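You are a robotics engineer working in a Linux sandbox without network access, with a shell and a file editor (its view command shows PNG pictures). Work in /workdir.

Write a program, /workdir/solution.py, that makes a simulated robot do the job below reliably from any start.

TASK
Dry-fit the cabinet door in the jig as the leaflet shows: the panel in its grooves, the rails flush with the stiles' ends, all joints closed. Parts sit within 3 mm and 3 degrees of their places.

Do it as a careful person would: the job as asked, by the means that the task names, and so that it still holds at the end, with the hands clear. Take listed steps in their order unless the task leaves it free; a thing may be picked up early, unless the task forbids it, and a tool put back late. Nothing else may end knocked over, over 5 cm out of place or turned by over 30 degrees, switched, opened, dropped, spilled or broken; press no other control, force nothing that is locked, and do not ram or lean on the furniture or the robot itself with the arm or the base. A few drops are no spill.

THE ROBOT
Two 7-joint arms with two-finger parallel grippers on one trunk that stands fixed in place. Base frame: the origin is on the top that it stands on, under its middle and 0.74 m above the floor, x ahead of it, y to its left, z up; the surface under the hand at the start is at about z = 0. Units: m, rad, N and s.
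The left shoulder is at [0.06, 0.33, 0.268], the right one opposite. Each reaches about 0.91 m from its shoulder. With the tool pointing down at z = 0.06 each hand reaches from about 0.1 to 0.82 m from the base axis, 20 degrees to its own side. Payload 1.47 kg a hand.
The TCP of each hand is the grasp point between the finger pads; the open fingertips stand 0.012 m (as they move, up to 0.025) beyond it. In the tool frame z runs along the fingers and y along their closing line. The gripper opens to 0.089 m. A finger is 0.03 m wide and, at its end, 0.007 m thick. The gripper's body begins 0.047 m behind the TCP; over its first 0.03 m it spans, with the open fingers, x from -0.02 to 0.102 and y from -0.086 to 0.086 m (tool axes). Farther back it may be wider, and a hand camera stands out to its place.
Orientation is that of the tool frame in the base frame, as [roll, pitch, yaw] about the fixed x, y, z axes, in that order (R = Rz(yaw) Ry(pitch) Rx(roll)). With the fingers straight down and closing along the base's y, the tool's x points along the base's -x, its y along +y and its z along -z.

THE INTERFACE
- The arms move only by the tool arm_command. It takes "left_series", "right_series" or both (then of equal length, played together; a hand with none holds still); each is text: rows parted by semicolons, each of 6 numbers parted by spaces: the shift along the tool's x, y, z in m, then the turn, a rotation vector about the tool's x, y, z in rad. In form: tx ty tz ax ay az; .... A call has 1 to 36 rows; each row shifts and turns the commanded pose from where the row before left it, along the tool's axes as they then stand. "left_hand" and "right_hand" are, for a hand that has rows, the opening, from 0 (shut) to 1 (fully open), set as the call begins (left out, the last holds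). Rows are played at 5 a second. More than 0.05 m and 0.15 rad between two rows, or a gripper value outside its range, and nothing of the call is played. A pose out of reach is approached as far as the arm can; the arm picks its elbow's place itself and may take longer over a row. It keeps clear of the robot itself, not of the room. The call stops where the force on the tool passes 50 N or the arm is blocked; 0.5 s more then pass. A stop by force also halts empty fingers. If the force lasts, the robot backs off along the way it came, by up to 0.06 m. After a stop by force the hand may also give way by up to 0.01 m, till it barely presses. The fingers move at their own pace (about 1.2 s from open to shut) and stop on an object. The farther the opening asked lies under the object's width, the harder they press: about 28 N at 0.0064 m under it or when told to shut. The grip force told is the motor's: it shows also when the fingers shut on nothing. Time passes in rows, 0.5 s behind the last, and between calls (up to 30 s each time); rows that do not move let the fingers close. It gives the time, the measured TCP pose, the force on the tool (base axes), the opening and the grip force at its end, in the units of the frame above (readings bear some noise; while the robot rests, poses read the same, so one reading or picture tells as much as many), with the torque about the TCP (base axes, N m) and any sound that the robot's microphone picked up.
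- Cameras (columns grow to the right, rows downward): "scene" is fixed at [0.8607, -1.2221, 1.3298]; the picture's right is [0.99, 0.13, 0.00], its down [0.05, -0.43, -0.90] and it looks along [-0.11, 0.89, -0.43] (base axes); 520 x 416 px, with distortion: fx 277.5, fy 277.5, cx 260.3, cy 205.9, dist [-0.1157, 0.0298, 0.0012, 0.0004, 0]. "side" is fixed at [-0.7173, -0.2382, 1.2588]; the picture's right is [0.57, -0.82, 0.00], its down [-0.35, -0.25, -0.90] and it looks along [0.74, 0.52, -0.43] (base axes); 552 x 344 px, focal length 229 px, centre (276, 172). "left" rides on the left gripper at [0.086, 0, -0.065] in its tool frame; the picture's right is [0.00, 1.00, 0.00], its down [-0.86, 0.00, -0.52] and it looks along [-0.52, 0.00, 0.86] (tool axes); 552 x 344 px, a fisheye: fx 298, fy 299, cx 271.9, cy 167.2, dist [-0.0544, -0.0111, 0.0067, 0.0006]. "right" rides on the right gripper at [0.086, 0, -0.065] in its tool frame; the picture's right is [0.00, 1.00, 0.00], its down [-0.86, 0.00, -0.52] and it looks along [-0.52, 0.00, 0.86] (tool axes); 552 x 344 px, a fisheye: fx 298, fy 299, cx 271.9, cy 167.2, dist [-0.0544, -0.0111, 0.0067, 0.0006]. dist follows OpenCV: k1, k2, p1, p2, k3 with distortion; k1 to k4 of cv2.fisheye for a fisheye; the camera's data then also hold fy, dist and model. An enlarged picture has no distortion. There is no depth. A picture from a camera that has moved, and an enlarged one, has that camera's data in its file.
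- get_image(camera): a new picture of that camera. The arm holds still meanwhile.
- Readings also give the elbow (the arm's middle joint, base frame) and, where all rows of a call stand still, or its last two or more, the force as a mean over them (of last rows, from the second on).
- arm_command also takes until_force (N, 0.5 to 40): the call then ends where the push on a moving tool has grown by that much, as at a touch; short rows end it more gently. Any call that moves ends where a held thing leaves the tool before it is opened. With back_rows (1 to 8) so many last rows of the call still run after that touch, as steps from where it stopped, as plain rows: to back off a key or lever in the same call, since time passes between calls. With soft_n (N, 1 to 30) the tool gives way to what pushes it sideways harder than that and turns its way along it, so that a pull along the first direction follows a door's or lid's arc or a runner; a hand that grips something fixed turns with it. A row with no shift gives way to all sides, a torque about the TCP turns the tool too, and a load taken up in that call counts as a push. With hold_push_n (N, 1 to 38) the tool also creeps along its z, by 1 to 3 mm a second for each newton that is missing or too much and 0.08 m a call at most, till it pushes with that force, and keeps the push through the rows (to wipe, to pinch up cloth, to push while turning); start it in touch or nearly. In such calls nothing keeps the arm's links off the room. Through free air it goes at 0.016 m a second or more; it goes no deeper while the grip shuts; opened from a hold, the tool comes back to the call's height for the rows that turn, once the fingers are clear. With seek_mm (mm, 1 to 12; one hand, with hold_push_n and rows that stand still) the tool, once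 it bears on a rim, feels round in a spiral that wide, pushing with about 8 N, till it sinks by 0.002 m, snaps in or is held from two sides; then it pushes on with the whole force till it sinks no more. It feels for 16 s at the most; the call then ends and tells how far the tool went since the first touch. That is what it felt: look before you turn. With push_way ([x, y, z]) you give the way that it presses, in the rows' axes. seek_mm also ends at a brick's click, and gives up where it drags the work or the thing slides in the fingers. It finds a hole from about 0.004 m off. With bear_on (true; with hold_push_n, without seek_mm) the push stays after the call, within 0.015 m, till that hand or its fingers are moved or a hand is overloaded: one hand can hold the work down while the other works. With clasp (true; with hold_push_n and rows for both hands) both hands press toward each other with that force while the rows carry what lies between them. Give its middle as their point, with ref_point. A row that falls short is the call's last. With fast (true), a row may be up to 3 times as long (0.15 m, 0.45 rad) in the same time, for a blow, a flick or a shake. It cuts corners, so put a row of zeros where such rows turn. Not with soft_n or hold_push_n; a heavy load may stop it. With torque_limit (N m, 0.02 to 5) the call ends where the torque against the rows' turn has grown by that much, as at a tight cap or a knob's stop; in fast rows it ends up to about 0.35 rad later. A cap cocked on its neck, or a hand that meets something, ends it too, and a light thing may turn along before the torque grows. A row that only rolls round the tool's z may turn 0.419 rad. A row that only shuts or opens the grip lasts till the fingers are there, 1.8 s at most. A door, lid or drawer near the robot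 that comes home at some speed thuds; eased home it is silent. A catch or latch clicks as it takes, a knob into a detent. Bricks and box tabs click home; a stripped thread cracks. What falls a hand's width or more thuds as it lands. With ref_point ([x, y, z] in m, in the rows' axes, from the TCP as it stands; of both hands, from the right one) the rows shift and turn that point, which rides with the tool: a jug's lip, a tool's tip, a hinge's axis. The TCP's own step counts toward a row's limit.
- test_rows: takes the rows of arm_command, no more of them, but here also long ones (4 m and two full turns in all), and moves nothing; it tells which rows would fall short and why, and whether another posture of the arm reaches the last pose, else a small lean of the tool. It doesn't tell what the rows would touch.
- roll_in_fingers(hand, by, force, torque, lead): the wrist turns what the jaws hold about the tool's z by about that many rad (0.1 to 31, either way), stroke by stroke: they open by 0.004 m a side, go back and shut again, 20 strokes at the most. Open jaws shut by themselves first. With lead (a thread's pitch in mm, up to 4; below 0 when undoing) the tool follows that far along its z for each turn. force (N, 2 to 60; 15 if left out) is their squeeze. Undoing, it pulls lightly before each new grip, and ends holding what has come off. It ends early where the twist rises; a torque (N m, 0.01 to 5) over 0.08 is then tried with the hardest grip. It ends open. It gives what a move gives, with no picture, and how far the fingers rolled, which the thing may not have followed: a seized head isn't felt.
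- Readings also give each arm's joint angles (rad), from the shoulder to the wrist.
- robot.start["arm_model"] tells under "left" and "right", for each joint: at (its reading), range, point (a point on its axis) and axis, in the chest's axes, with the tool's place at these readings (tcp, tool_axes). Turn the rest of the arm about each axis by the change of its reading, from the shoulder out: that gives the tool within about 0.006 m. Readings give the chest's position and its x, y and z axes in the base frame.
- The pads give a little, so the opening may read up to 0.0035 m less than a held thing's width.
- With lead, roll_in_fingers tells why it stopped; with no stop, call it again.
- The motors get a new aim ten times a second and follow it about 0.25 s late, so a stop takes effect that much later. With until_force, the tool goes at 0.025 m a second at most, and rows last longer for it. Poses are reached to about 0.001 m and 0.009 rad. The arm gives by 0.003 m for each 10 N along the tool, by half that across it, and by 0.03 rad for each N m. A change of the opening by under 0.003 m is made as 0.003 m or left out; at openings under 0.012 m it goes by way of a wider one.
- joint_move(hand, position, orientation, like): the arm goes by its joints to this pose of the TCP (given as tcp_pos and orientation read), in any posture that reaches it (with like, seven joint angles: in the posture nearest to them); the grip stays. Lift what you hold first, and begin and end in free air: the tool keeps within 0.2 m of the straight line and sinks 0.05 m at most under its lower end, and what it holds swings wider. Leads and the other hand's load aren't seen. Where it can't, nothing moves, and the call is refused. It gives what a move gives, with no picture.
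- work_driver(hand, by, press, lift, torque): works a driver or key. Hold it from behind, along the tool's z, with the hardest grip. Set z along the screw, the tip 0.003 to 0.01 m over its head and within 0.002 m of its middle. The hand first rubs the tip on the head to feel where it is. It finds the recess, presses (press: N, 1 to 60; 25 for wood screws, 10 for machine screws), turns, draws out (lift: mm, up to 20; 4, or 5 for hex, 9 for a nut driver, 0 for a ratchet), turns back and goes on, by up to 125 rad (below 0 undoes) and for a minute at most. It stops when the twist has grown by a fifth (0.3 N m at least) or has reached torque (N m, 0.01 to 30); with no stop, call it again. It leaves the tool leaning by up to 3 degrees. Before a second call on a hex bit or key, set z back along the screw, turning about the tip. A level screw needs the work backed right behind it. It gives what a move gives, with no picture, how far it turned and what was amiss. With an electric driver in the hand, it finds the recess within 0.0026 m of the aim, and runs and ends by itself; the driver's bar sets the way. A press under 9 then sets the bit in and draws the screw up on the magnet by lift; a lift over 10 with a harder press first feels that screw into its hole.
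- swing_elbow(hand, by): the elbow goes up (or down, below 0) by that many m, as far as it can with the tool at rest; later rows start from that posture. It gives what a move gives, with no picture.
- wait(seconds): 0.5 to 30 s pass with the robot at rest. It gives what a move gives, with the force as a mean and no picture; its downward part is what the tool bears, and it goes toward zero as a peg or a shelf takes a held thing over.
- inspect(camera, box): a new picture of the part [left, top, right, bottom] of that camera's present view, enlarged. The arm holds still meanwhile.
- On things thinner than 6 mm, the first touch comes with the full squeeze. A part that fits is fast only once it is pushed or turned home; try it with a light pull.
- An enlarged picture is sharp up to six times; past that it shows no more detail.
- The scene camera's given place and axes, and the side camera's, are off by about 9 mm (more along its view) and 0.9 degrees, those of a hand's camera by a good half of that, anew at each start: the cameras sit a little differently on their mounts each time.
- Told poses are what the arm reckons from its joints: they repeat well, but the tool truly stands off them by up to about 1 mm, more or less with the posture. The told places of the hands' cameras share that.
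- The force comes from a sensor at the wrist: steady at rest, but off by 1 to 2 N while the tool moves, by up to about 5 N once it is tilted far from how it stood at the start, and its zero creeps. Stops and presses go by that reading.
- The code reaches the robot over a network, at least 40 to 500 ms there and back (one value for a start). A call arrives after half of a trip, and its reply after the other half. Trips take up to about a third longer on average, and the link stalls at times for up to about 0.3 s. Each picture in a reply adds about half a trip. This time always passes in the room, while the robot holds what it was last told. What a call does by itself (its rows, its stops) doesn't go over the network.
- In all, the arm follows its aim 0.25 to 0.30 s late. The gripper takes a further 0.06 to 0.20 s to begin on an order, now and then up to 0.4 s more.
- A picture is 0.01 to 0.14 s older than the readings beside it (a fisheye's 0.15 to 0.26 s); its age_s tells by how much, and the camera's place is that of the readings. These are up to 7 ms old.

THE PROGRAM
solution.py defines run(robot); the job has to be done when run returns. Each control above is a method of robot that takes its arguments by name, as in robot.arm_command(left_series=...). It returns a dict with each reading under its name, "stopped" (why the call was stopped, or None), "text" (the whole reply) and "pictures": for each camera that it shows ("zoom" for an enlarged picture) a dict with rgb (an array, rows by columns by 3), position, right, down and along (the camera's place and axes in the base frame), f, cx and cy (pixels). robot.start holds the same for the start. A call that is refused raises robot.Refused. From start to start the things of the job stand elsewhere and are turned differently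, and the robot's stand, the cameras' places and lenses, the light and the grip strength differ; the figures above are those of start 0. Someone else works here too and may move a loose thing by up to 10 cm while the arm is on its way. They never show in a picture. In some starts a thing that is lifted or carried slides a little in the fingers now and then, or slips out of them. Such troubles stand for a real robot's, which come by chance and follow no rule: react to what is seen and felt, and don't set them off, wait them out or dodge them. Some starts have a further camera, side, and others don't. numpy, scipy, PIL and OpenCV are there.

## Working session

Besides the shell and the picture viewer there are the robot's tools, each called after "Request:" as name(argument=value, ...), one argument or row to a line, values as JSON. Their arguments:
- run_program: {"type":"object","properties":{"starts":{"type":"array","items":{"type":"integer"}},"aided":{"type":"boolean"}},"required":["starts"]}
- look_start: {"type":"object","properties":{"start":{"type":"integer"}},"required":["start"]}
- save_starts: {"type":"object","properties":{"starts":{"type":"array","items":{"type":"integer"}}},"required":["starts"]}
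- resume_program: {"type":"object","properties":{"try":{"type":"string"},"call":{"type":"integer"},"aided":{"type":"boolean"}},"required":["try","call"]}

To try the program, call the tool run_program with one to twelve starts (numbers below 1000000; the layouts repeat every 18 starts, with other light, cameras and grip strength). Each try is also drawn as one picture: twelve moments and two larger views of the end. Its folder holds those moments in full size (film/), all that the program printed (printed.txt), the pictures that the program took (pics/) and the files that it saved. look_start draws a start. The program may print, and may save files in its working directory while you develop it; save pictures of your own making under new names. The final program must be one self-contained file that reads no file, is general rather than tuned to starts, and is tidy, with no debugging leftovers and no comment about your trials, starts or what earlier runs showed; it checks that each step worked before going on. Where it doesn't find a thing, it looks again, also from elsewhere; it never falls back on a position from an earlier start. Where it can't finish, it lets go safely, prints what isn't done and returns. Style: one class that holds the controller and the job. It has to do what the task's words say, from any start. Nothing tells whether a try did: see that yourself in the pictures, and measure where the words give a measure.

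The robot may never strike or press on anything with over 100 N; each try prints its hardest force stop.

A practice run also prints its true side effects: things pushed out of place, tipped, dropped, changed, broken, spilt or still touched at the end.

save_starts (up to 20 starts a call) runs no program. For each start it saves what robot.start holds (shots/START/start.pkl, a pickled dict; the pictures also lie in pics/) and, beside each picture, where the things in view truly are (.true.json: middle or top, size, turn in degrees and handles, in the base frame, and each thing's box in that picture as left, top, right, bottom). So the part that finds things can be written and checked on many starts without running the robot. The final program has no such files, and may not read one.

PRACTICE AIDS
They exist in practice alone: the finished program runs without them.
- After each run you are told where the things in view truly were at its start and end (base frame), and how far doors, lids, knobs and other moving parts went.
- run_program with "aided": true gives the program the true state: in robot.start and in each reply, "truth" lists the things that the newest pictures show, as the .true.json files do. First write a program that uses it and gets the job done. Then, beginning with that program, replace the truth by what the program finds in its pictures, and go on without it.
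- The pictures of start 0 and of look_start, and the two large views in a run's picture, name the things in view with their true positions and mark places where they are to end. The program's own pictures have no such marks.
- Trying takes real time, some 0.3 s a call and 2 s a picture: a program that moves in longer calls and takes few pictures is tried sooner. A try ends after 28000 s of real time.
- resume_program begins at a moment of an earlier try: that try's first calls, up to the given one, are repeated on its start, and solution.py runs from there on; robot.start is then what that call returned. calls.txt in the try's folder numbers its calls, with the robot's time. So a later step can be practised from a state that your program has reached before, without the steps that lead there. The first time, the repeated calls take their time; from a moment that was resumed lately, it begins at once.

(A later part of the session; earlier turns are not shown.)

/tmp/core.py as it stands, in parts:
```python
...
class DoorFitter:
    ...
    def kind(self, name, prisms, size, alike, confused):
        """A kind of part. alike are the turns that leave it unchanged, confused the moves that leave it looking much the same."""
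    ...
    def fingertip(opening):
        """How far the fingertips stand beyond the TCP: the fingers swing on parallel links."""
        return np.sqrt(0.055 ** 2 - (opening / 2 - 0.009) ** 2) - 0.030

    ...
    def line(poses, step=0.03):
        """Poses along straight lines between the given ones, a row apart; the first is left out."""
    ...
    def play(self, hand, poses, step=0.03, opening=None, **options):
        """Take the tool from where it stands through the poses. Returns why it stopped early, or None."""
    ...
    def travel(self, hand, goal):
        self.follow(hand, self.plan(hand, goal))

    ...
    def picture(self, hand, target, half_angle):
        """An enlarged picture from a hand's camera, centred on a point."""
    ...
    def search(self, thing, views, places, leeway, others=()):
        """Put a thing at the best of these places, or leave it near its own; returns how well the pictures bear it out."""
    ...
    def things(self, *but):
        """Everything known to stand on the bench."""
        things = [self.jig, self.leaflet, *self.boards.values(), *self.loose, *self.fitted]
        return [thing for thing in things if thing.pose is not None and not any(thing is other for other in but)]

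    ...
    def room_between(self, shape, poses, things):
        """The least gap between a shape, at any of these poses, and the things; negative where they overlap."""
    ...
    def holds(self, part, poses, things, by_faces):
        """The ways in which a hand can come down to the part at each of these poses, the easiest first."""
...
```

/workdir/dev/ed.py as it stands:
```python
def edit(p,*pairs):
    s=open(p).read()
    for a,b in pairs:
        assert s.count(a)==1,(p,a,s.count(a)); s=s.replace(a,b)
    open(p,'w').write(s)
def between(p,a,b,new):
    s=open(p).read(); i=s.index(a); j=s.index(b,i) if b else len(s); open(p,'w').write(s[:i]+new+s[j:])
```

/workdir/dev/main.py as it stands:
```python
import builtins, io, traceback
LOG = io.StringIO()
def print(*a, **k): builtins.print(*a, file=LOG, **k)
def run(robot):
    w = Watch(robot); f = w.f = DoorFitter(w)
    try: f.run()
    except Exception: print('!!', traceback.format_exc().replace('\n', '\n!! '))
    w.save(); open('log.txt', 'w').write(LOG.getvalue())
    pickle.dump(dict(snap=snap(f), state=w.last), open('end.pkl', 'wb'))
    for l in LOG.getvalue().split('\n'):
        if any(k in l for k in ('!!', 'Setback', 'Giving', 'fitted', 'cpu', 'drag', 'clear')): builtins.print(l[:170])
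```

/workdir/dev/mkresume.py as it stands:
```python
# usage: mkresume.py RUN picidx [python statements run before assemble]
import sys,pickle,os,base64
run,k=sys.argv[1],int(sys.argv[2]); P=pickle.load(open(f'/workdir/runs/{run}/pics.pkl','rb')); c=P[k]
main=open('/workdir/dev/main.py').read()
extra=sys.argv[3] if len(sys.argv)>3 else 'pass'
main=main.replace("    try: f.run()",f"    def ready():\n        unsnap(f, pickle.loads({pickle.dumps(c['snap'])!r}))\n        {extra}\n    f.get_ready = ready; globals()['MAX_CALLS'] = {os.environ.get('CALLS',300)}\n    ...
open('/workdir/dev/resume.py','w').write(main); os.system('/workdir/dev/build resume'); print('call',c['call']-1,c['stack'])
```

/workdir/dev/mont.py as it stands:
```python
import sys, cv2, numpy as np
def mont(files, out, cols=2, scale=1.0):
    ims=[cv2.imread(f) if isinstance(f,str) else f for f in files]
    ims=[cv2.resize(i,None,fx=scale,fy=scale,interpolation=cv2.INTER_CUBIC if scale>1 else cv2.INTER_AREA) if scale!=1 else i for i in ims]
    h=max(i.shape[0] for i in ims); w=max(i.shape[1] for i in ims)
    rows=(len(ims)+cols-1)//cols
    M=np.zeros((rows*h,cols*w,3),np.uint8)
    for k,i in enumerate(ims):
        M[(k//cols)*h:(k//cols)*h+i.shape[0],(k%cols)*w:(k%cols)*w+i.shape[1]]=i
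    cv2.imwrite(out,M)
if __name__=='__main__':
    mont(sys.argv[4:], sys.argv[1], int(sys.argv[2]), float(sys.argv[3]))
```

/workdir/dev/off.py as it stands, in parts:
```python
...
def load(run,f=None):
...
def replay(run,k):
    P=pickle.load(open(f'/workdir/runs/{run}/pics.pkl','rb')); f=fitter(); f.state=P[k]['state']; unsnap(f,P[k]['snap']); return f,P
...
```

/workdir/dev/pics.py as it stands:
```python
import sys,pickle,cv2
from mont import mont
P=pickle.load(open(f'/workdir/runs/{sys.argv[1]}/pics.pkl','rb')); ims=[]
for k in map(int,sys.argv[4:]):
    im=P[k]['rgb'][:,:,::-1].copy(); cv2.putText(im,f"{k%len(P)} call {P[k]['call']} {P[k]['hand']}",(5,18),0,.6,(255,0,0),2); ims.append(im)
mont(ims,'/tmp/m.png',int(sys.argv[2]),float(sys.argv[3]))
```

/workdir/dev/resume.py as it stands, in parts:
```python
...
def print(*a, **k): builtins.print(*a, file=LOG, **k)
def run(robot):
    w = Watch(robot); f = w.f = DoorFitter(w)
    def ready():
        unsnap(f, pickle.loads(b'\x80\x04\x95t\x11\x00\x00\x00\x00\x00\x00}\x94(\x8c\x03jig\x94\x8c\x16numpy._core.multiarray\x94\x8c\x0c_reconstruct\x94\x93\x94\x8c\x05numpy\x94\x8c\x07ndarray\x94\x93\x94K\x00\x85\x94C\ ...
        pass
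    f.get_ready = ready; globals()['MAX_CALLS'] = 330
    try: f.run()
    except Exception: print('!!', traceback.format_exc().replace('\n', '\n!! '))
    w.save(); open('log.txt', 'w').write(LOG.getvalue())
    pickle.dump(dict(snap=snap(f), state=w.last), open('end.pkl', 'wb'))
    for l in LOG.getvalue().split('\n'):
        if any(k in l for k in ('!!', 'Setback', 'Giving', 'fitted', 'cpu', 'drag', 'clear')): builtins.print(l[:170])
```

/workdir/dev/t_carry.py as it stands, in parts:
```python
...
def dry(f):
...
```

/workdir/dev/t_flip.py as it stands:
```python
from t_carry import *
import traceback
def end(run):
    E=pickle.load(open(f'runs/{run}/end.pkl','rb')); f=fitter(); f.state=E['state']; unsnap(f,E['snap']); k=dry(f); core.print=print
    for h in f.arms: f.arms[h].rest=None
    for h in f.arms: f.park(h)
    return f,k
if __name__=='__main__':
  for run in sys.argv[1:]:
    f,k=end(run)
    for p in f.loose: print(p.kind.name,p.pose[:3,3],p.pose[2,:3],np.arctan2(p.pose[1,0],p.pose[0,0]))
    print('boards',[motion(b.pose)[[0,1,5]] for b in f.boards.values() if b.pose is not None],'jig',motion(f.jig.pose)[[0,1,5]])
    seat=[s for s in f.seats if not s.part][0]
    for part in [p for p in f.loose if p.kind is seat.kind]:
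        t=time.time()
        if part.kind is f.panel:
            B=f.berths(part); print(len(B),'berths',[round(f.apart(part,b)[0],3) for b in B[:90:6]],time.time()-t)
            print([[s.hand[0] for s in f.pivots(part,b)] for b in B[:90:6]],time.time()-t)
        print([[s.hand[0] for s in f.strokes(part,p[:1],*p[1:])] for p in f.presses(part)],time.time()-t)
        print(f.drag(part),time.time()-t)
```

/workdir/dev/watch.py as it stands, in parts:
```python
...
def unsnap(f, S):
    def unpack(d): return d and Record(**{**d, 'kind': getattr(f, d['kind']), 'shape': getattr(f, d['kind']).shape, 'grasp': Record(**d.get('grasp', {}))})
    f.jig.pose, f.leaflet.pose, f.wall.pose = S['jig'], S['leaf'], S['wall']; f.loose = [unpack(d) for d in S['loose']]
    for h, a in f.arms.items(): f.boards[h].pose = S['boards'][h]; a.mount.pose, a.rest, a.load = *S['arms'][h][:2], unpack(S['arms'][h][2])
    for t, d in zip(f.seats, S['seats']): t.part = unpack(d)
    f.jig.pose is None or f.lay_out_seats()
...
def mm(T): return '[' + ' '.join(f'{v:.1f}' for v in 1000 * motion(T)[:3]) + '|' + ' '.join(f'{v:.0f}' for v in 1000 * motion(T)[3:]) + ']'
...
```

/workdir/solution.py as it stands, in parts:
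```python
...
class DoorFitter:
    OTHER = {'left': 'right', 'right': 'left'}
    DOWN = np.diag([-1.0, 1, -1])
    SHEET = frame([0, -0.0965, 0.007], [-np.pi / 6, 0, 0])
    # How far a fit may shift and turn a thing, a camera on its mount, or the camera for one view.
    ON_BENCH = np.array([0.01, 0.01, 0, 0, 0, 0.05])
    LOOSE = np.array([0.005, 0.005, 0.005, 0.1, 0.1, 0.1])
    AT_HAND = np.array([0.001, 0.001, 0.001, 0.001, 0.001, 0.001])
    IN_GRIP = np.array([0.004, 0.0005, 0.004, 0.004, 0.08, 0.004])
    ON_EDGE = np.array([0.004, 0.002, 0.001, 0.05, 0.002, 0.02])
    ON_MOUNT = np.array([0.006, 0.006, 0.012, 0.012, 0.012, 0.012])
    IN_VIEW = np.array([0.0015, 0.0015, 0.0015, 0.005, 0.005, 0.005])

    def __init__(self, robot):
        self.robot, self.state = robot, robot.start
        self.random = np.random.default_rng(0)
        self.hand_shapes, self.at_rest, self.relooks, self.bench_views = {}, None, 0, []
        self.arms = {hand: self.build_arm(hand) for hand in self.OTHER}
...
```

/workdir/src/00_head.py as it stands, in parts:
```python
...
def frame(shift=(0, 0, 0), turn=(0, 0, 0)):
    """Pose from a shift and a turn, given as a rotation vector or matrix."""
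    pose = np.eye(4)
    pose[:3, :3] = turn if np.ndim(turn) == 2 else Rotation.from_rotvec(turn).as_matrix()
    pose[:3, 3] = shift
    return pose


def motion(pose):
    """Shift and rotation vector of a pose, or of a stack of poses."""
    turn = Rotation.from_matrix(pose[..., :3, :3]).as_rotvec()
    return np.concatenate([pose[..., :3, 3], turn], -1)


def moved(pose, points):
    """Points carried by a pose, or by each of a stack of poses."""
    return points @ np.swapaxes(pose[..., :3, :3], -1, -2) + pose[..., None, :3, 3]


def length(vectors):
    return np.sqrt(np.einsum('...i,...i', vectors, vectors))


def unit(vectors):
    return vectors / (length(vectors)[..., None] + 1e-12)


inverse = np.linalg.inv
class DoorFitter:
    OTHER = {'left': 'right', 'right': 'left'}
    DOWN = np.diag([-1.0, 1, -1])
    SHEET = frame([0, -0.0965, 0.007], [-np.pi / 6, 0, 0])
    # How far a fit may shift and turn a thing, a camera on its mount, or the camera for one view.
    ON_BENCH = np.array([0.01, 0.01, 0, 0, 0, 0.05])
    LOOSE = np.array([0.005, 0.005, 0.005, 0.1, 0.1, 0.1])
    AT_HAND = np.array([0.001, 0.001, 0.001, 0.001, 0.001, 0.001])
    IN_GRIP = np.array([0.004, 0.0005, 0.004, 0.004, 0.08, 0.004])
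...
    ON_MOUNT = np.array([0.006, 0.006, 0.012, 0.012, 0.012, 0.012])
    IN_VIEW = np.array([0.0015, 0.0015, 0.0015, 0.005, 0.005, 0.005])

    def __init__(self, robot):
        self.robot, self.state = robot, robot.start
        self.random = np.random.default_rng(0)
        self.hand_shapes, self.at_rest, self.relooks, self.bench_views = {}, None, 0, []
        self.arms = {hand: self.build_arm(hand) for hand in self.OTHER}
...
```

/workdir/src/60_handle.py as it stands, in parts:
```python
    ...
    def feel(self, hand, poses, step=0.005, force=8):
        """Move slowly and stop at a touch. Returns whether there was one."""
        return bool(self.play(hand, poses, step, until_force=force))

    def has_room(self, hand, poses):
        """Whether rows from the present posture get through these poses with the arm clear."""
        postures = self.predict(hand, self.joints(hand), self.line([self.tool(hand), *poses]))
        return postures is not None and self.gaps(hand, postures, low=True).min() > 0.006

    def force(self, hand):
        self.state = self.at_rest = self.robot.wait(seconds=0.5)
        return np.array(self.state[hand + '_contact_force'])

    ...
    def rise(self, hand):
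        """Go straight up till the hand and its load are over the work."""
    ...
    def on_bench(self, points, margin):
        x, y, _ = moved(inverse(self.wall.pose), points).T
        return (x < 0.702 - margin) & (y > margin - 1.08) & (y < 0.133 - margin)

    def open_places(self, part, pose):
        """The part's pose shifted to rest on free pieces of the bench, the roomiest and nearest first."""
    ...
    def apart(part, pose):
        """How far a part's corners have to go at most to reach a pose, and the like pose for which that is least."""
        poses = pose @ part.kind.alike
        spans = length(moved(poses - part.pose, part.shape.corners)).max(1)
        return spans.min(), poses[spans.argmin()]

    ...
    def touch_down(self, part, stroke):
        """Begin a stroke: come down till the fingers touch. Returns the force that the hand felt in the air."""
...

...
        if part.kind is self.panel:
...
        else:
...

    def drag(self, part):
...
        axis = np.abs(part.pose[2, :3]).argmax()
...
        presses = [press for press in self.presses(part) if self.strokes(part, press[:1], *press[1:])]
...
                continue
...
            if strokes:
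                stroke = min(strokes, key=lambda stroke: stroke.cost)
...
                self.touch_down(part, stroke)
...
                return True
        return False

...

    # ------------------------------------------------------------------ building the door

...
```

```bash
cd /workdir && python3 - <<'E'
import sys; sys.path.insert(0,'dev')
from ed import *
p='src/60_handle.py'
between(p,'    def drag(self, part):','    # ------------------------------------------------------------------ building the door','''    def drag_ways(self, part, flat):
        """Lists of poses that lead a part to where it can be stood up or grasped, or else into the open."""
        goals = [pose for pose in self.open_places(part, flat) if 0.04 < length((pose - flat)[:2, 3]) < 0.3]
        if part.kind is self.panel:
            berths = [berth for berth in self.berths(part)[:22] if self.pivots(part, berth)]
            for berth, along in itertools.product(berths if part.pose is flat else (), (0, 0.07, -0.07)):
                goal = self.apart(part, frame(0.008 * berth.edge[:3, 2]) @ berth.pose)[1]
                turn = motion(goal @ inverse(flat))[3:]
                # A part turns with the fingertips only while it slides, so it goes to and fro meanwhile.
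                yield [frame(goal[:3, 3] + berth.edge[:3, :3] @ [along + 0.02 * (-1) ** k, 0, 0.035], turn * share)
                       @ frame(turn=flat[:3, :3]) for k, share in enumerate(np.linspace(0, 1, int(4 * length(turn)) + 2))] + [goal]
            good = sorted(goals, key=lambda pose: length((pose - berths[0].pose)[:3, 3])) if berths else []
        else:
            good = (pose for pose in goals[:45:3] if self.holds(part, [pose], [self.bench, *self.things(part)], False))
        for goal in itertools.chain(good, goals[self.relooks % 5:100:5]):
            yield [frame((goal - flat)[:3, 3] * [1, 1, 0]) @ part.pose]

    def drag(self, part):
        """Draw a part to a better place under the fingertips. Returns whether there was a way."""
        axis = np.abs(part.pose[2, :3]).argmax()
        flat = part.pose @ frame(turn=np.cross(part.pose[2, :3], np.eye(3)[axis] * -np.sign(part.pose[2, axis])))
        flat[2, 3] = part.kind.size[axis] / 2
        if abs(part.pose[2, axis]) > 0.9988 and part.pose[2, 3] < flat[2, 3] + 0.005:
            part.pose = flat
        presses = [press for press in self.presses(part) if self.strokes(part, press[:1], *press[1:])]
        for way in self.drag_ways(part, flat) if presses else ():
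            way = np.array([part.pose, *way])
            if self.room_between(part.shape, frame([0, 0, 0.002]) @ self.line(way, 0.012), self.things(part)) < -0.002:
                continue
            strokes = list(itertools.islice((stroke for tool, opening, cost in presses
                                             for stroke in self.strokes(part, way @ inverse(way[0]) @ tool, opening, cost)), 8))
            if strokes:
                stroke = min(strokes, key=lambda stroke: stroke.cost)
                hand, first = stroke.hand, stroke.tools[0]
                print('   drag', hand, part.kind.name, part.pose[:3, 3], 'to', way[-1][:3, 3], round(motion(way[-1] @ inverse(part.pose))[5], 2), first[:3, 2], round(stroke.opening, 3), round(stroke.cost))  #D
                push = 15 if part.pose is flat else 5
                self.touch_down(part, stroke)
                self.play(hand, frame((self.tool(hand) - first)[:3, 3]) @ np.array([first] * 3 + stroke.tools), 0.006,
                          hold_push_n=push, push_way=(-first[2, :3]).tolist())
                print('   dragged', self.state['stopped'], self.state[hand + '_contact_force'], self.state[hand + '_torque'], mm(inverse(stroke.tools[-1]) @ self.tool(hand)))  #D
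                self.last_seen = way[-1, :2, 3]
                return True
        return False

    def berths(self, part):
        """Where the panel can lie flat against the jig's side, the nearest first. At that edge y points up and z away."""
        berths = []
        for yaw, along, (span, turn) in itertools.product((0, np.pi), np.linspace(-0.1, 0.1, 11), ((0.094, 0), (0.144, np.pi / 2))):
            edge = self.jig.pose @ frame(turn=[0, 0, yaw]) @ frame([along, -0.07, 0.003], [np.pi / 2, 0, 0])
            pose = edge @ frame([0, 0, span / 2], [0, turn, 0])
            if (self.on_bench(moved(edge, np.array([[0, 0, span + 0.03]])), 0.01)[0]
                    and self.room_between(part.shape, frame(0.008 * edge[:3, 2]) @ pose, self.things(part)) > 0.003):
                berths.append(Record(edge=edge, span=span, pose=pose, away=self.apart(part, pose)[0]))
        return sorted(berths, key=lambda berth: berth.away + 2 * berth.span)

    def pivots(self, part, berth):
        """The strokes by which one fingertip shoves the panel home into a berth and swings it up. The other passes over it."""
        strokes = []
        for lean, sense in itertools.product((0.28, 0.12), (1, -1)):
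            opening = 0.007 / lean
            tool = (frame(turn=[np.pi / 2 + lean, 0, 0]) @ frame([0, -opening / 2, -self.fingertip(opening)])
                    @ frame(turn=np.diag([sense, sense, 1])))
            arc = [(berth.span * np.sin(angle), berth.span * np.cos(angle)) for angle in np.linspace(0, np.pi / 2, 4)]
            tools = [berth.edge @ frame([0, *tip]) @ tool for tip in [(0.007 * lean - 0.003, berth.span + 0.027), *arc]]
            strokes += self.strokes(part, tools, opening, 0)
        return strokes

    def stand_up(self, part):
        """Swing a flat panel up onto its edge, if it lies in a berth. Returns whether it does."""
        options = [(stroke.cost + 200 * berth.away, berth, stroke) for berth in self.berths(part) if berth.away < 0.03
                   for stroke in self.pivots(part, berth)]
        if not options:
            return False
        _, berth, stroke = min(options, key=lambda option: option[0])
        hand, up, out = stroke.hand, berth.edge[:3, 1], berth.edge[:3, 2]
        print('   stand up', hand, berth.pose[:3, 3], berth.span, round(berth.away, 3), out, stroke.opening, round(stroke.cost))  #D
        tare = self.touch_down(part, stroke)
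        self.play(hand, [frame(up * (0.0015 + 3e-4 * (self.force(hand) - tare) @ up)) @ self.tool(hand)])
        self.feel(hand, [frame(-0.031 * out) @ self.tool(hand)], 0.001, 3)
        tool = self.tool(hand)
        print('   home', self.force(hand) - tare, mm(inverse(stroke.tools[1]) @ tool), self.picture(hand, tool[:3, 3] - [0, 0, 0.04], 0.55) and '')  #D
        arc = [frame(berth.span * ((np.cos(angle) - 1) * out + np.sin(angle) * up)) @ tool
               for angle in 1.5 * np.linspace(0, 1, 33) ** 1.5]
        self.play(hand, [tool] * 3 + arc, hold_push_n=4, push_way=(unit(-out - 0.6 * up) @ tool[:3, :3]).tolist())
        print('   arc', self.state['stopped'], self.force(hand) - tare, (self.tool(hand) - arc[-1])[:3, 3] @ berth.edge[:3, :3])  #D
        self.balance(hand, part, berth, tool)
        return True

    def balance(self, hand, part, berth, began):
        """Bring the panel under the fingertip truly upright, by the camera, and leave it standing."""
        for _ in range(4):
            top = frame((self.tool(hand) - began)[:3, 3]) @ berth.edge @ frame([0, 0, berth.span])
            poses = top @ [frame(turn=[tilt - np.pi / 2, 0, 0]) @ frame([along, 0, -berth.span]) @ inverse(berth.edge) @ berth.pose
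                           for tilt in np.linspace(-0.3, 0.3, 31) for along in np.linspace(-0.03, 0.03, 15)]
            part.pose = poses[len(poses) // 2]
            quality = self.search(part, [self.picture(hand, part.pose[:3, 3], 0.55)], poses, self.ON_EDGE, self.things())
            print('   balance', round(quality, 2), round(part.pose[2, 1], 3), mm(inverse(berth.edge) @ part.pose), mm(inverse(berth.edge) @ top), self.force(hand))  #D
            if abs(berth.span * part.pose[2, 1]) < 0.0012 or quality < 0.4:
                break
            shift = berth.span * part.pose[2, 1] * berth.edge[:3, :3] @ [0, part.pose[2, 1] / 2, -1]
            self.play(hand, [frame(shift) @ self.tool(hand)], 0.002, hold_push_n=4, push_way=(-began[2, :3]).tolist())
        self.play(hand, [frame([0, 0, height]) @ self.tool(hand) for height in 0.05 * np.linspace(0, 1, 14) ** 2])

''')
edit('src/00_head.py',("ON_EDGE = np.array([0.004, 0.002, 0.001, 0.05, 0.002, 0.02])","ON_EDGE = np.array([0.003, 0.002, 0.003, 0.04, 0.002, 0.04])"))
E
cat > /tmp/t3.py <<'E'
from t_flip import *
for run,i in (('025_start7',10),('026_start7',10),('026_start7',18),('025_start7',2)):
    f,P=replay(run,i); k=dry(f); core.print=print
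    f.touch_down=lambda part,stroke:(f.travel(stroke.hand,stroke.posture),print('   room',f.has_room(stroke.hand,stroke.tools),round(stroke.cost,1)),f.play(stroke.hand,stroke.tools[:1]),np.zeros(3))[-1]
    part=[p for p in f.loose if p.kind is f.panel][0]; t=time.time()
    print(f.drag(part),time.time()-t)
E
dev/py /tmp/t3.py
```

```text
   drag left panel [0.3741 0.3906 0.003 ] to [0.399  0.1007 0.003 ] -0.23 [-0.3347  0.2778 -0.9004] 0.08 14
   room True 13.7
   dragged None [1.0, 0.1, 2.9] [0.21, -0.03, -0.06] [-0.0 -0.0 -0.0|0 -0 -0]
True 5.541879177093506
   drag right panel [0.3837 0.1287 0.003 ] to [0.3956 0.0759 0.003 ] 1.13 [ 0.0884 -0.0464 -0.995 ] 0.08 1
   room True 0.8
   dragged None [-0.1, 0.1, 0.1] [-0.01, 0.0, 0.0] [-0.0 -0.0 -0.0|0 0 0]
True 6.394898414611816
   drag right panel [0.3817 0.1076 0.003 ] to [0.3956 0.0759 0.003 ] 1.04 [ 0.0923 -0.038  -0.995 ] 0.08 1
   room True 0.8
   dragged None [-0.2, 0.2, -0.1] [-0.03, 0.0, -0.01] [-0.0 -0.0 -0.0|-0 -0 -0]
True 6.495156764984131
   drag right panel [0.3917 0.3828 0.0073] to [0.39   0.12   0.0073] -0.0 [ 0.0861  0.4588 -0.8843] 0.069 7
   room True 7.2
   dragged None [0.0, 0.5, -0.4] [-0.07, 0.02, 0.0] [-0.0 -0.0 -0.0|-0 -0 0]
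True 5.871445178985596
```

```bash
cd /workdir && CALLS=300 dev/py dev/mkresume.py 026_start7 10; sed -n '787,788p' runs/026_start7/calls.txt; python3 - <<'E'
import sys; sys.path.insert(0,'dev')
from ed import *
edit('dev/main.py',("    except Exception:","    except AssertionError: print('!! call limit')\n    except Exception:"))
E
CALLS=300 dev/py dev/mkresume.py 026_start7 10
```

```text
call 171 ['<module>', 'run', 'run', 'assemble', 'fill', 'examine', 'views_of']
787 1674.0 s wait
788 1674.1 s inspect
call 171 ['<module>', 'run', 'run', 'assemble', 'fill', 'examine', 'views_of']
```

Request:
resume_program(
  try="026_start7",
  call=787,
  aided=true,
)

```text
start 7: the program ran to its end; ended at 2397 s after 300 calls; force stops 0; side effects: door panel is still touched; picture: runs/027_start7/film.png
truly, at the start (base frame, m): door jig middle [0.477, -0.062, 0.055], turned 173.0 degrees; grooved stile middle [0.485, -0.388, 0.029], turned 167.0 degrees; tenoned rail middle [0.604, 0.239, 0.047], turned -56.0 degrees; tenoned rail middle [0.491, 0.42, 0.042], turned -86.0 degrees; thin door panel middle [0.456, 0.387, 0.056], turned 94.0 degrees; grooved stile middle [0.547, -0.285, 0.038], turned -177.0 degrees; leaflet middle [0.169, 0.016, 0.133], turned 88.0 degrees; stile board middle [0.545, -0.25, 0.011], turned 93.0 degrees; rail board middle [0.505, 0.39, 0.012], turned 94.0 degrees
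truly, at the end (base frame, m): door jig middle [0.477, -0.062, 0.055], turned 173.0 degrees; grooved stile middle [0.477, -0.062, 0.049], turned 173.0 degrees; tenoned rail middle [0.385, -0.05, 0.115], turned -8.0 degrees; tenoned rail middle [0.568, -0.074, 0.115], turned 172.0 degrees; thin door panel middle [0.389, 0.067, 0.003], turned 173.0 degrees; grooved stile middle [0.547, -0.285, 0.038], turned -177.0 degrees; leaflet middle [0.171, 0.016, 0.133], turned 87.0 degrees; rail board middle [0.504, 0.392, 0.012], turned 95.0 degrees; stile board middle [0.545, -0.25, 0.011], turned 93.0 degrees
   drag right panel [0.3837 0.1282 0.003 ] to [0.3956 0.0759 0.003 ] 1.13 [ 0.0885 -0.0461 -0.995 ] 0.08 1
   dragged None [3.8, 5.9, 13.3] [0.04, 0.33, -0.11] [4.6 -3.5 35.7|18 13 -6]
   drag right panel [0.3994 0.0915 0.003 ] to [0.3956 0.0759 0.003 ] 0.41 [ 0.0971  0.0233 -0.995 ] 0.08 1
   dragged None [1.4, 1.9, 14.7] [-0.05, 0.21, -0.14] [6.0 -1.2 0.8|3 12 9]
!! call limit
cpu 42 calls 300 pics 32
```

```bash
cd /workdir && R=$(ls -d runs/* | tail -1) && echo $R && grep -v '^!!' $R/log.txt | cut -c1-190 | head -60
```

```text
runs/027_start7
<0><1><2>   examine panel 0.72 [0.5 1.4 -0.1|14 -3 -10]
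30 panel None None
   drag right panel [0.3837 0.1282 0.003 ] to [0.3956 0.0759 0.003 ] 1.13 [ 0.0885 -0.0461 -0.995 ] 0.08 1
<3>   sight right 0.68 [-0.1 -0.3 -1.7|-0 0 -0]
   touch right [-0.2 -0.3 -0.4|1 1 3] [0.3 0.  1. ]
   dragged None [3.8, 5.9, 13.3] [0.04, 0.33, -0.11] [4.6 -3.5 35.7|18 13 -6]
<4><5><6><7>   find panel [0.79, 0.78, 0.78]
<8><9><10>   examine panel 0.71 [-0.2 -3.2 -1.0|29 20 42]
105 panel None None
   drag right panel [0.3994 0.0915 0.003 ] to [0.3956 0.0759 0.003 ] 0.41 [ 0.0971  0.0233 -0.995 ] 0.08 1
<11>   sight right 0.66 [0.1 0.5 0.5|0 -0 -0]
   touch right [0.2 -0.4 -0.3|-0 -1 -3] [-0.3 -0.1  0.7]
   dragged None [1.4, 1.9, 14.7] [-0.05, 0.21, -0.14] [6.0 -1.2 0.8|3 12 9]
<12><13><14><15>   find panel [0.78, 0.78, 0.77]
<16><17><18>   examine panel 0.74 [0.6 -1.8 0.9|1 18 -32]
183 panel None None
   stand up right [0.3945 0.068  0.003 ] 0.094 0.029 [0.1372 0.9905 0.    ] 0.024999999999999998 0
<19>   sight right 0.62 [0.1 0.1 0.1|-0 -0 -0]
   touch right [0.4 1.7 -0.7|-2 2 0] [ 0.5 -0.5  0.6]
<20>   home [ 0.9  2.5 -0.4] [0.5 -2.7 -0.2|-8 1 -3] 
   arc None [ 0.3  0.  -0.2] [-0.0009 -0.0039 -0.0075]
<21>   balance 0.52 0.017 [-1.3 43.6 -1.5|-1554 -10 -10] [-0.9 89.9 -0.9|-0 0 0] [-0.7  0.7 -0.1]
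<22>   balance 0.52 0.009 [-1.1 41.1 -1.9|-1561 -9 -9] [-0.8 88.0 -2.3|-0 0 0] [-0.7  0.5 -0.1]
<23><24><25><26>   find panel [0.82, 0.82, 0.81]
<27><28><29>   examine panel 0.74 [0.7 1.5 -0.8|25 -25 17]
274 panel None None
   stand up right [0.3945 0.068  0.003 ] 0.094 0.008 [0.1372 0.9905 0.    ] 0.024999999999999998 0
<30>   sight right 0.61 [-0.2 -0.2 0.4|-0 0 0]
   touch right [1.3 -0.7 0.2|3 3 -4] [-0.1 -0.4  1.2]
<31>   home [0.5 0.8 0.3] [1.3 -2.3 0.5|-2 2 -6] 
cpu 42 calls 300 pics 32
```

```bash
cd /workdir && dev/py dev/pics.py 027_start7 4 0.6 20 21 22 31 && cat > dev/tr.py <<'E'
import pickle,sys
for n,c,s,st in pickle.load(open(f'/workdir/runs/{sys.argv[1]}/trace.pkl','rb')):
    h=sys.argv[2]
    if int(sys.argv[3])<=n<=int(sys.argv[4]): print(n,c[:4],s['time_s'],s[h+'_tcp_pos'],s[h+'_orientation'],s[h+'_contact_force'],s[h+'_torque'],s[h+'_grip_width'],str(s['stopped'])[:30],'/'.join(st[-3:]))
E
python3 dev/tr.py 027_start7 right 38 52; python3 dev/tr.py 027_start7 right 190 212
```

```text
38 arm_ 1758.2 [0.5727, 0.047, 0.2572] [-2.771, -0.082, -0.379] [0.6, -0.3, -0.3] [0.06, 0.1, 0.02] 0.0887 None travel/follow/play
39 arm_ 1760.6 [0.3967, 0.1213, 0.208] [3.136, -0.1, -0.475] [0.3, 0.4, 0.3] [-0.06, 0.04, -0.02] 0.0887 None travel/follow/play
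40 wait 1761.8 [0.3955, 0.1218, 0.2087] [3.136, -0.098, -0.473] [0.0, 0.1, 0.1] [-0.02, 0.02, -0.01] 0.0887 None touch_down/sight/picture
42 arm_ 1763.2 [0.3955, 0.1218, 0.2086] [3.136, -0.098, -0.482] [-0.1, 0.0, 0.0] [0.0, 0.0, -0.01] 0.0799 None touch_down/grip/play
43 wait 1764.3 [0.3955, 0.1218, 0.2086] [3.136, -0.098, -0.482] [-0.1, 0.2, -0.1] [-0.03, 0.0, -0.01] 0.0799 None drag/touch_down/force
44 arm_ 1772.1 [0.3956, 0.1219, 0.0273] [-3.14, -0.101, -0.483] [-0.4, -0.2, 0.6] [0.02, -0.04, 0.0] 0.0799 None touch_down/feel/play
45 arm_ 1774.2 [0.3955, 0.1224, 0.0232] [-3.14, -0.101, -0.483] [0.1, 0.1, 0.8] [-0.02, 0.03, -0.01] 0.0799 stopped in row 7 (right hand): touch_down/feel/play
46 wait 1775.3 [0.3954, 0.1223, 0.0232] [-3.14, -0.101, -0.483] [0.2, 0.2, 0.9] [-0.01, 0.02, 0.0] 0.0799 None drag/touch_down/force
47 arm_ 1783.6 [0.4287, 0.1133, 0.0018] [-3.129, -0.101, 0.178] [-1.8, -0.1, 7.8] [-0.03, 0.17, -0.02] 0.0832 None <genexpr>/drag/play
48 arm_ 1790.3 [0.4106, 0.0917, -0.0122] [-3.124, -0.113, 0.654] [3.8, 5.9, 13.3] [0.04, 0.33, -0.11] 0.0884 None <genexpr>/drag/play
49 arm_ 1791.2 [0.4105, 0.0917, -0.0122] [-3.124, -0.113, 0.656] [3.5, 5.8, 13.5] [0.01, 0.32, -0.06] 0.0884 None clear_hands/grip/play
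50 arm_ 1793.2 [0.4059, 0.0852, 0.0149] [-3.133, -0.1, 0.651] [-0.2, 0.4, 1.4] [-0.01, 0.04, -0.02] 0.0805 stopped in row 8 (right hand): rise/feel/play
51 arm_ 1799.8 [0.4064, 0.084, 0.1658] [-3.131, -0.098, 0.651] [0.1, 0.2, 0.0] [-0.03, 0.02, -0.01] 0.0799 None rise/feel/play
52 arm_ 1801.0 [0.4065, 0.0841, 0.1658] [-3.131, -0.098, 0.651] [0.0, 0.1, -0.2] [-0.01, 0.02, -0.01] 0.0887 None clear_hands/grip/play
190 arm_ 2139.9 [0.4496, -0.4501, 0.3202] [3.138, 0.002, -1.939] [-0.3, 0.3, -0.2] [-0.05, -0.03, -0.02] 0.0887 None travel/follow/play
191 swin 2140.9 [0.4497, -0.4501, 0.3202] [3.138, 0.002, -1.939] [-0.3, 0.5, -0.1] [-0.07, -0.03, -0.02] 0.0887 None travel/follow/swing
192 arm_ 2149.0 [0.5236, -0.2162, 0.5325] [-2.906, -0.571, 0.566] [0.8, -0.1, -0.6] [0.07, 0.06, 0.03] 0.0887 None travel/follow/play
193 arm_ 2150.1 [0.523, -0.1852, 0.5291] [-2.985, -0.602, 0.821] [1.2, 0.1, -0.7] [0.04, 0.12, 0.05] 0.0887 None travel/follow/play
194 arm_ 2155.5 [0.4389, 0.1162, 0.259] [-3.032, -0.068, 2.752] [-0.6, 0.6, 0.0] [-0.09, -0.08, 0.0] 0.0887 None travel/follow/play
195 arm_ 2157.3 [0.4044, 0.1363, 0.2072] [-2.857, 0.003, 3.005] [-0.7, 0.7, 0.0] [-0.1, -0.09, 0.02] 0.0887 None travel/follow/play
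196 wait 2158.5 [0.4045, 0.136, 0.2073] [-2.859, 0.004, 3.004] [-0.9, 0.7, 0.0] [-0.1, -0.11, 0.03] 0.0887 None touch_down/sight/picture
198 arm_ 2160.3 [0.4045, 0.1359, 0.2072] [-2.859, 0.004, 3.004] [-0.8, 0.7, 0.1] [-0.1, -0.09, 0.02] 0.0252 None touch_down/grip/play
199 wait 2161.4 [0.4045, 0.1359, 0.2072] [-2.859, 0.004, 3.004] [-0.9, 0.6, 0.0] [-0.09, -0.11, 0.02] 0.0252 None stand_up/touch_down/force
200 arm_ 2169.2 [0.4043, 0.1379, 0.036] [-2.864, -0.004, 3.003] [-0.7, 0.7, -0.1] [-0.1, -0.08, 0.03] 0.0252 None touch_down/feel/play
201 arm_ 2171.9 [0.4038, 0.1381, 0.0295] [-2.864, -0.002, 3.003] [-1.1, -0.4, 1.2] [-0.07, -0.1, 0.01] 0.0248 stopped in row 11 (right hand) touch_down/feel/play
202 wait 2173.1 [0.4038, 0.1381, 0.0296] [-2.864, -0.002, 3.003] [-0.4, 0.1, 0.6] [-0.09, -0.07, 0.0] 0.0248 None stand_up/touch_down/force
203 wait 2174.2 [0.4038, 0.1381, 0.0296] [-2.866, -0.002, 3.003] [-0.6, 0.2, 0.5] [-0.1, -0.09, 0.01] 0.0248 None <genexpr>/stand_up/force
204 arm_ 2175.0 [0.4037, 0.1382, 0.0303] [-2.866, -0.004, 3.003] [-0.7, 0.5, -0.2] [-0.08, -0.08, 0.02] 0.0252 None <genexpr>/stand_up/play
205 arm_ 2181.8 [0.3994, 0.107, 0.0313] [-2.87, -0.002, 3.006] [0.0, 3.0, -0.3] [-0.03, -0.09, 0.05] 0.0256 None stand_up/feel/play
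206 wait 2183.0 [0.3993, 0.1069, 0.0313] [-2.87, -0.002, 3.006] [0.0, 3.1, -0.4] [-0.04, -0.09, 0.05] 0.0256 None <genexpr>/stand_up/force
208 arm_ 2191.0 [0.3873, 0.0129, 0.1213] [-2.862, -0.002, 3.005] [-0.8, 0.6, -0.2] [-0.11, -0.08, 0.02] 0.0252 None <genexpr>/stand_up/play
209 wait 2192.2 [0.3873, 0.0129, 0.1212] [-2.862, -0.002, 3.007] [-0.6, 0.6, -0.2] [-0.11, -0.07, 0.02] 0.0252 None <genexpr>/stand_up/force
211 wait 2193.6 [0.3873, 0.0129, 0.1212] [-2.862, -0.002, 3.007] [-0.7, 0.7, -0.1] [-0.12, -0.07, 0.03] 0.0252 None stand_up/balance/force
212 arm_ 2194.4 [0.387, 0.0115, 0.1193] [-2.861, -0.002, 3.007] [-0.8, 0.6, -0.2] [-0.1, -0.1, 0.02] 0.0252 None stand_up/balance/play
```

View /tmp/m.png

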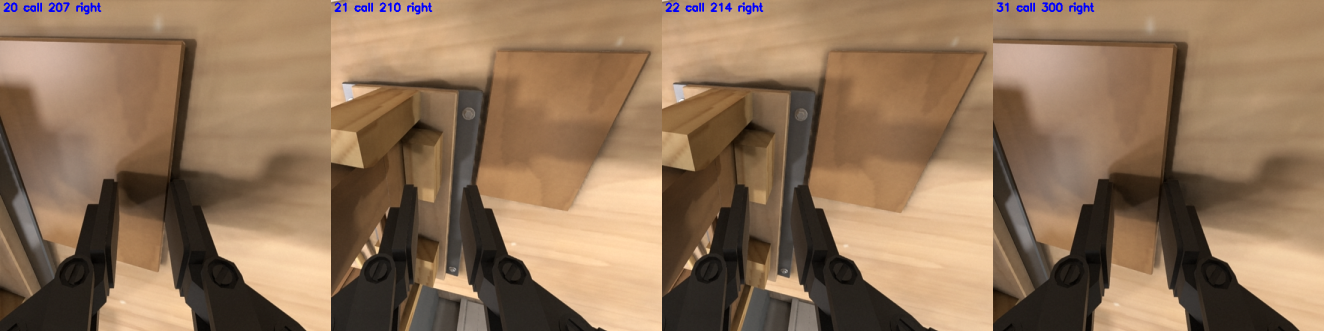

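```bash
cd /workdir && cat > dev/mkexp.py <<'E'
# usage: mkexp.py RUN picidx file : runs exp(f) of that file after unsnap
import sys,pickle,os
run,k=sys.argv[1],int(sys.argv[2]); c=pickle.load(open(f'/workdir/runs/{run}/pics.pkl','rb'))[k]
main=open('/workdir/dev/main.py').read().replace("    try: f.run()",f"    unsnap(f, pickle.loads({pickle.dumps(c['snap'])!r}))\n    try: exp(f)")
open('/workdir/dev/resume.py','w').write(open(sys.argv[3]).read()+main); os.system('/workdir/dev/build resume'); print('call',c['call']-1)
E
cat > dev/exp.py <<'E'

def exp(f):
    hand = 'right'; up = np.array([0, 0, 1.]); out = np.array([0.1372, 0.9905, 0]); tare = np.array([-0.7, 0.6, -0.1])
    B = np.c_[np.cross(up, out), up, out]
    f.feel(hand, [frame(-0.004 * out) @ f.tool(hand)], 0.0005, 3)
    t0 = f.tool(hand)
    rays = [np.cos(a) * out + np.sin(a) * up for a in np.r_[0, 0.05, np.linspace(0.15, 1.55, 11)]]
    for ray, nxt in zip(rays, rays[1:] + rays[-1:]):
        F = f.force(hand) - tare
        f.picture(hand, (f.tool(hand) @ frame([0, 0, 0.03]))[:3, 3], 0.3)
        print('arc', np.round(F @ B, 1), round(F @ ray, 1), np.round(1000 * (f.tool(hand) - t0)[:3, 3] @ B + [0, 0, 94], 1), f.state['right_grip_width'])
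        give = np.clip((F @ ray - 5) / 4000, -0.001, 0.001)
        f.play(hand, [frame(0.094 * (nxt - ray) + give * nxt) @ f.tool(hand)], 0.003)
E
dev/py dev/mkexp.py 027_start7 31 dev/exp.py; python3 dev/tr.py 027_start7 right 288 300; sed -n '1086,1087p' runs/027_start7/calls.txt
```

```text
call 299
288 arm_ 2370.7 [0.403, 0.1367, 0.2067] [-2.862, 0.003, 3.007] [-0.9, 0.4, -0.7] [-0.07, -0.11, 0.04] 0.0887 None travel/follow/play
289 wait 2371.8 [0.4031, 0.137, 0.2077] [-2.866, 0.004, 3.007] [-0.8, 0.4, -0.1] [-0.07, -0.1, 0.03] 0.0887 None touch_down/sight/picture
291 arm_ 2373.7 [0.4031, 0.137, 0.2076] [-2.866, 0.004, 3.007] [-0.9, 0.3, 0.0] [-0.06, -0.11, 0.03] 0.0248 None touch_down/grip/play
292 wait 2374.8 [0.4031, 0.137, 0.2076] [-2.866, 0.004, 3.007] [-0.8, 0.3, 0.0] [-0.06, -0.1, 0.03] 0.0248 None stand_up/touch_down/force
293 arm_ 2382.4 [0.4031, 0.1339, 0.036] [-2.859, -0.004, 3.007] [-0.9, 0.6, 0.2] [-0.08, -0.12, 0.04] 0.0248 None touch_down/feel/play
294 arm_ 2385.2 [0.4026, 0.1357, 0.0293] [-2.859, -0.004, 3.007] [-0.8, -0.2, 1.1] [-0.06, -0.09, 0.01] 0.0248 stopped in row 11 (right hand) touch_down/feel/play
295 wait 2386.3 [0.4027, 0.1358, 0.0293] [-2.859, -0.004, 3.007] [-0.9, -0.1, 1.2] [-0.08, -0.13, 0.02] 0.0248 None stand_up/touch_down/force
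296 wait 2387.4 [0.4026, 0.1358, 0.0293] [-2.859, -0.004, 3.007] [-0.8, -0.1, 1.1] [-0.07, -0.13, 0.02] 0.0248 None <genexpr>/stand_up/force
297 arm_ 2388.2 [0.4023, 0.1357, 0.0308] [-2.859, -0.004, 3.007] [-0.9, 0.2, 0.0] [-0.04, -0.1, 0.03] 0.0248 None <genexpr>/stand_up/play
298 arm_ 2395.6 [0.3986, 0.1073, 0.0305] [-2.864, -0.004, 3.009] [-0.6, 1.5, -0.2] [-0.04, -0.08, 0.04] 0.0248 stopped in row 32 (right hand) stand_up/feel/play
299 wait 2396.7 [0.3987, 0.1078, 0.0295] [-2.861, 0.0, 3.004] [-0.3, 1.1, 0.3] [-0.05, -0.1, 0.03] 0.0248 None <genexpr>/stand_up/force
1086 2396.7 s wait
1087 2396.8 s inspect
```

Request:
resume_program(
  try="027_start7",
  call=1086,
  aided=true,
)

```text
start 7: the program ran to its end; ended at 2438 s after 40 calls; force stops 0; side effects: none; picture: runs/028_start7/film.png
truly, at the start (base frame, m): door jig middle [0.477, -0.062, 0.055], turned 173.0 degrees; grooved stile middle [0.485, -0.388, 0.029], turned 167.0 degrees; tenoned rail middle [0.604, 0.239, 0.047], turned -56.0 degrees; tenoned rail middle [0.491, 0.42, 0.042], turned -86.0 degrees; thin door panel middle [0.456, 0.387, 0.056], turned 94.0 degrees; grooved stile middle [0.547, -0.285, 0.038], turned -177.0 degrees; leaflet middle [0.169, 0.016, 0.133], turned 88.0 degrees; stile board middle [0.545, -0.25, 0.011], turned 93.0 degrees; rail board middle [0.505, 0.39, 0.012], turned 94.0 degrees
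truly, at the end (base frame, m): door jig middle [0.477, -0.062, 0.055], turned 173.0 degrees; grooved stile middle [0.477, -0.062, 0.049], turned 173.0 degrees; tenoned rail middle [0.386, -0.05, 0.115], turned -8.0 degrees; tenoned rail middle [0.568, -0.074, 0.115], turned 172.0 degrees; thin door panel middle [0.391, 0.071, 0.003], turned 173.0 degrees; grooved stile middle [0.547, -0.285, 0.038], turned -177.0 degrees; leaflet middle [0.171, 0.016, 0.133], turned 87.0 degrees; rail board middle [0.504, 0.392, 0.012], turned 95.0 degrees; stile board middle [0.545, -0.25, 0.011], turned 93.0 degrees
cpu 2 calls 40 pics 13
```

```bash
cd /workdir && R=$(ls runs | tail -1) && echo $R && grep -v '^!!' runs/$R/log.txt | cut -c1-190 | head -60; dev/py dev/pics.py $R 5 0.45 0 1 2 4 6 8 9 10 11 12
```

```text
028_start7
<0>arc [-0.2  0.8  1. ] 1.0 [ 0.  -0.9 94.2] 0.0248
<1>arc [-0.8  0.1  3. ] 3.0 [ 0.2  4.4 93.9] 0.0252
<2>arc [0.9 0.3 2.7] 2.7 [ 1.1 13.4 92.6] 0.0252
<3>arc [0.7 1.  3.7] 3.9 [ 1.1 26.6 89.8] 0.0256
<4>arc [0.1 1.6 3.1] 3.5 [ 0.7 39.1 84.7] 0.0252
<5>arc [0.4 2.2 3.3] 4.0 [ 0.3 50.8 78.2] 0.0252
<6>arc [0.5 2.8 2.9] 4.0 [ 0.2 61.3 69.9] 0.0252
<7>arc [0.2 3.4 2.6] 4.3 [-0.1 70.9 60.3] 0.0252
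<8>arc [-0.   0.2 -0.2] 0.1 [ 0.1 77.4 48.8] 0.0248
<9>arc [-0.1  0.2  0. ] 0.2 [-0.1 81.9 36. ] 0.0248
<10>arc [-0.1  0.1 -0.1] 0.1 [ 0.  85.5 24. ] 0.0248
<11>arc [-0.1  0.1 -0.1] 0.1 [-0.3 88.1 11.3] 0.0248
<12>arc [ 0.1  0.2 -0.1] 0.2 [ 0.2 88.  -2.1] 0.0248
cpu 2 calls 40 pics 13
```

View /tmp/m.png

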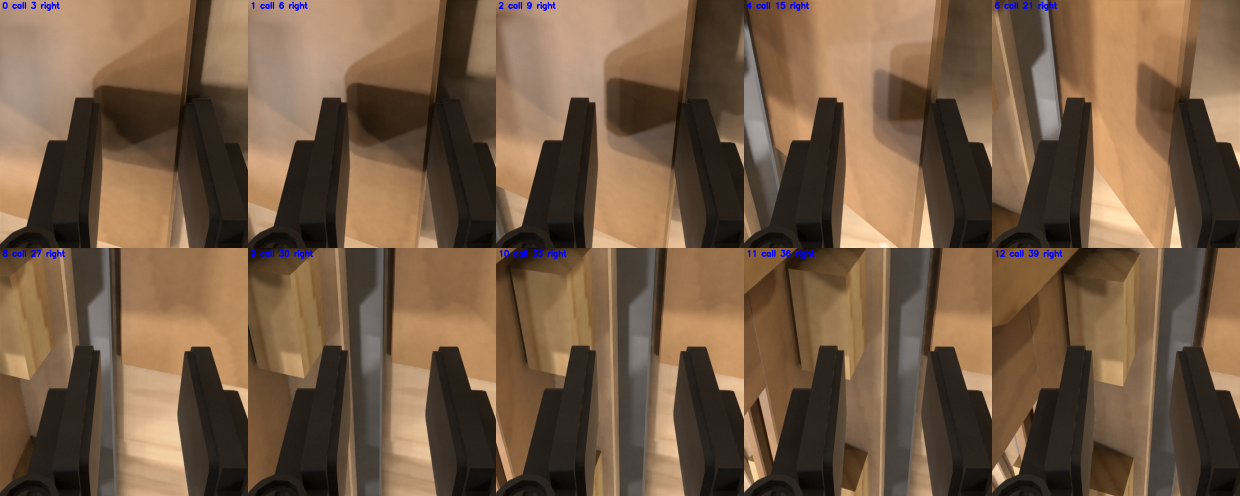

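```bash
cd /workdir && python3 - <<'E'
import sys; sys.path.insert(0,'dev')
from ed import *
p='src/60_handle.py'
between(p,'    def pivots(self, part, berth):','    # ------------------------------------------------------------------ building the door','''    def pivots(self, part, berth):
        """The strokes by which the fingers' sides shove the panel home into a berth and raise it like a ladder."""
        span = berth.span
        tips = [(-0.003, span + 0.03), (-0.003, span), (0.7 * span, 0.7 * span), (span - 0.02, 0.005)]
        strokes = []
        for side in (1, -1):
            tool = frame(turn=[np.pi / 2 - 0.04, 0, 0]) @ frame([0, 0.015, -self.fingertip(0.03)], [0, 0, side * np.pi / 2])
            strokes += self.strokes(part, [berth.edge @ frame([0, *tip]) @ tool for tip in tips], 0.03, 0)
        return strokes

    def stand_up(self, part):
        """Raise a flat panel onto its edge, if it lies in a berth. Returns whether it does."""
        options = [(stroke.cost + 200 * berth.away, berth, stroke) for berth in self.berths(part) if berth.away < 0.033
                   for stroke in self.pivots(part, berth)]
        if not options:
            return False
        _, berth, stroke = min(options, key=lambda option: option[0])
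        hand, up, out = stroke.hand, berth.edge[:3, 1], berth.edge[:3, 2]
        print('   stand up', hand, berth.pose[:3, 3], berth.span, round(berth.away, 3), out, stroke.tools[0][:3, 0], round(stroke.cost))  #D
        tare = self.touch_down(part, stroke)
        self.play(hand, [frame(0.001 * up) @ self.tool(hand)])
        self.feel(hand, [frame(-0.035 * out) @ self.tool(hand)], 0.001, 3)
        self.feel(hand, [frame(-0.004 * up) @ self.tool(hand)], 0.0005, 3)
        end = frame((stroke.tools[-1] - stroke.tools[1])[:3, 3]) @ self.tool(hand)
        t0 = self.tool(hand)  #D
        print('   home', mm(inverse(stroke.tools[1]) @ t0))  #D
        rays = [np.cos(angle) * out + np.sin(angle) * up for angle in (0, 0, 0.03, *np.arange(0.1, 1.1, 0.12))]
        for ray, next_ray in zip(rays, rays[1:]):
            push = (self.force(hand) - tare) @ ray
            print('   arc', round(push, 1), np.round((self.state[hand + '_contact_force'] - tare) @ berth.edge[:3, :3], 1), np.round(1000 * ((self.tool(hand) - t0)[:3, 3] @ berth.edge[:3, :3] + [0, 0, berth.span]), 1), self.picture(hand, self.tool(hand)[:3, 3] - [0, 0, 0.03], 0.4) and '')  #D
            if push < 1 and ray[2] > 0.6:
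                break
            give = np.clip((push - 5) / 5000, -0.001, 0.001)
            self.play(hand, [frame(berth.span * (next_ray - ray) + give * next_ray) @ self.tool(hand)], 0.003)
        self.feel(hand, [frame(0.012 * out) @ end], 0.002, 5) or self.feel(hand, [end], 0.0007, 5)
        print('   end', self.state['stopped'], self.force(hand) - tare, mm(inverse(end) @ self.tool(hand)), self.picture(hand, self.tool(hand)[:3, 3] - [0, 0, 0.03], 0.5) and '')  #D
        self.play(hand, [frame(0.008 * out) @ end, frame(0.012 * out + 0.06 * up) @ end], 0.003)
        return True

''')
edit(p,("key=lambda berth: berth.away + 2 * berth.span)","key=lambda berth: berth.away + berth.span + 2 * length((berth.edge - self.jig.pose)[:3, 3]))"))
edit('src/00_head.py',("    ON_EDGE = np.array([0.003, 0.002, 0.003, 0.04, 0.002, 0.04])\n",""))
E
cat > dev/exp.py <<'E'

def exp(f):
    f.play('right', [frame([0, 0.01, 0.005]) @ f.tool('right')]); f.rise('right')
    part = [p for p in f.loose if p.kind is f.panel][0]
    print(f.stand_up(part))
E
dev/py dev/mkexp.py 027_start7 29 dev/exp.py
```

```text
call 273
```

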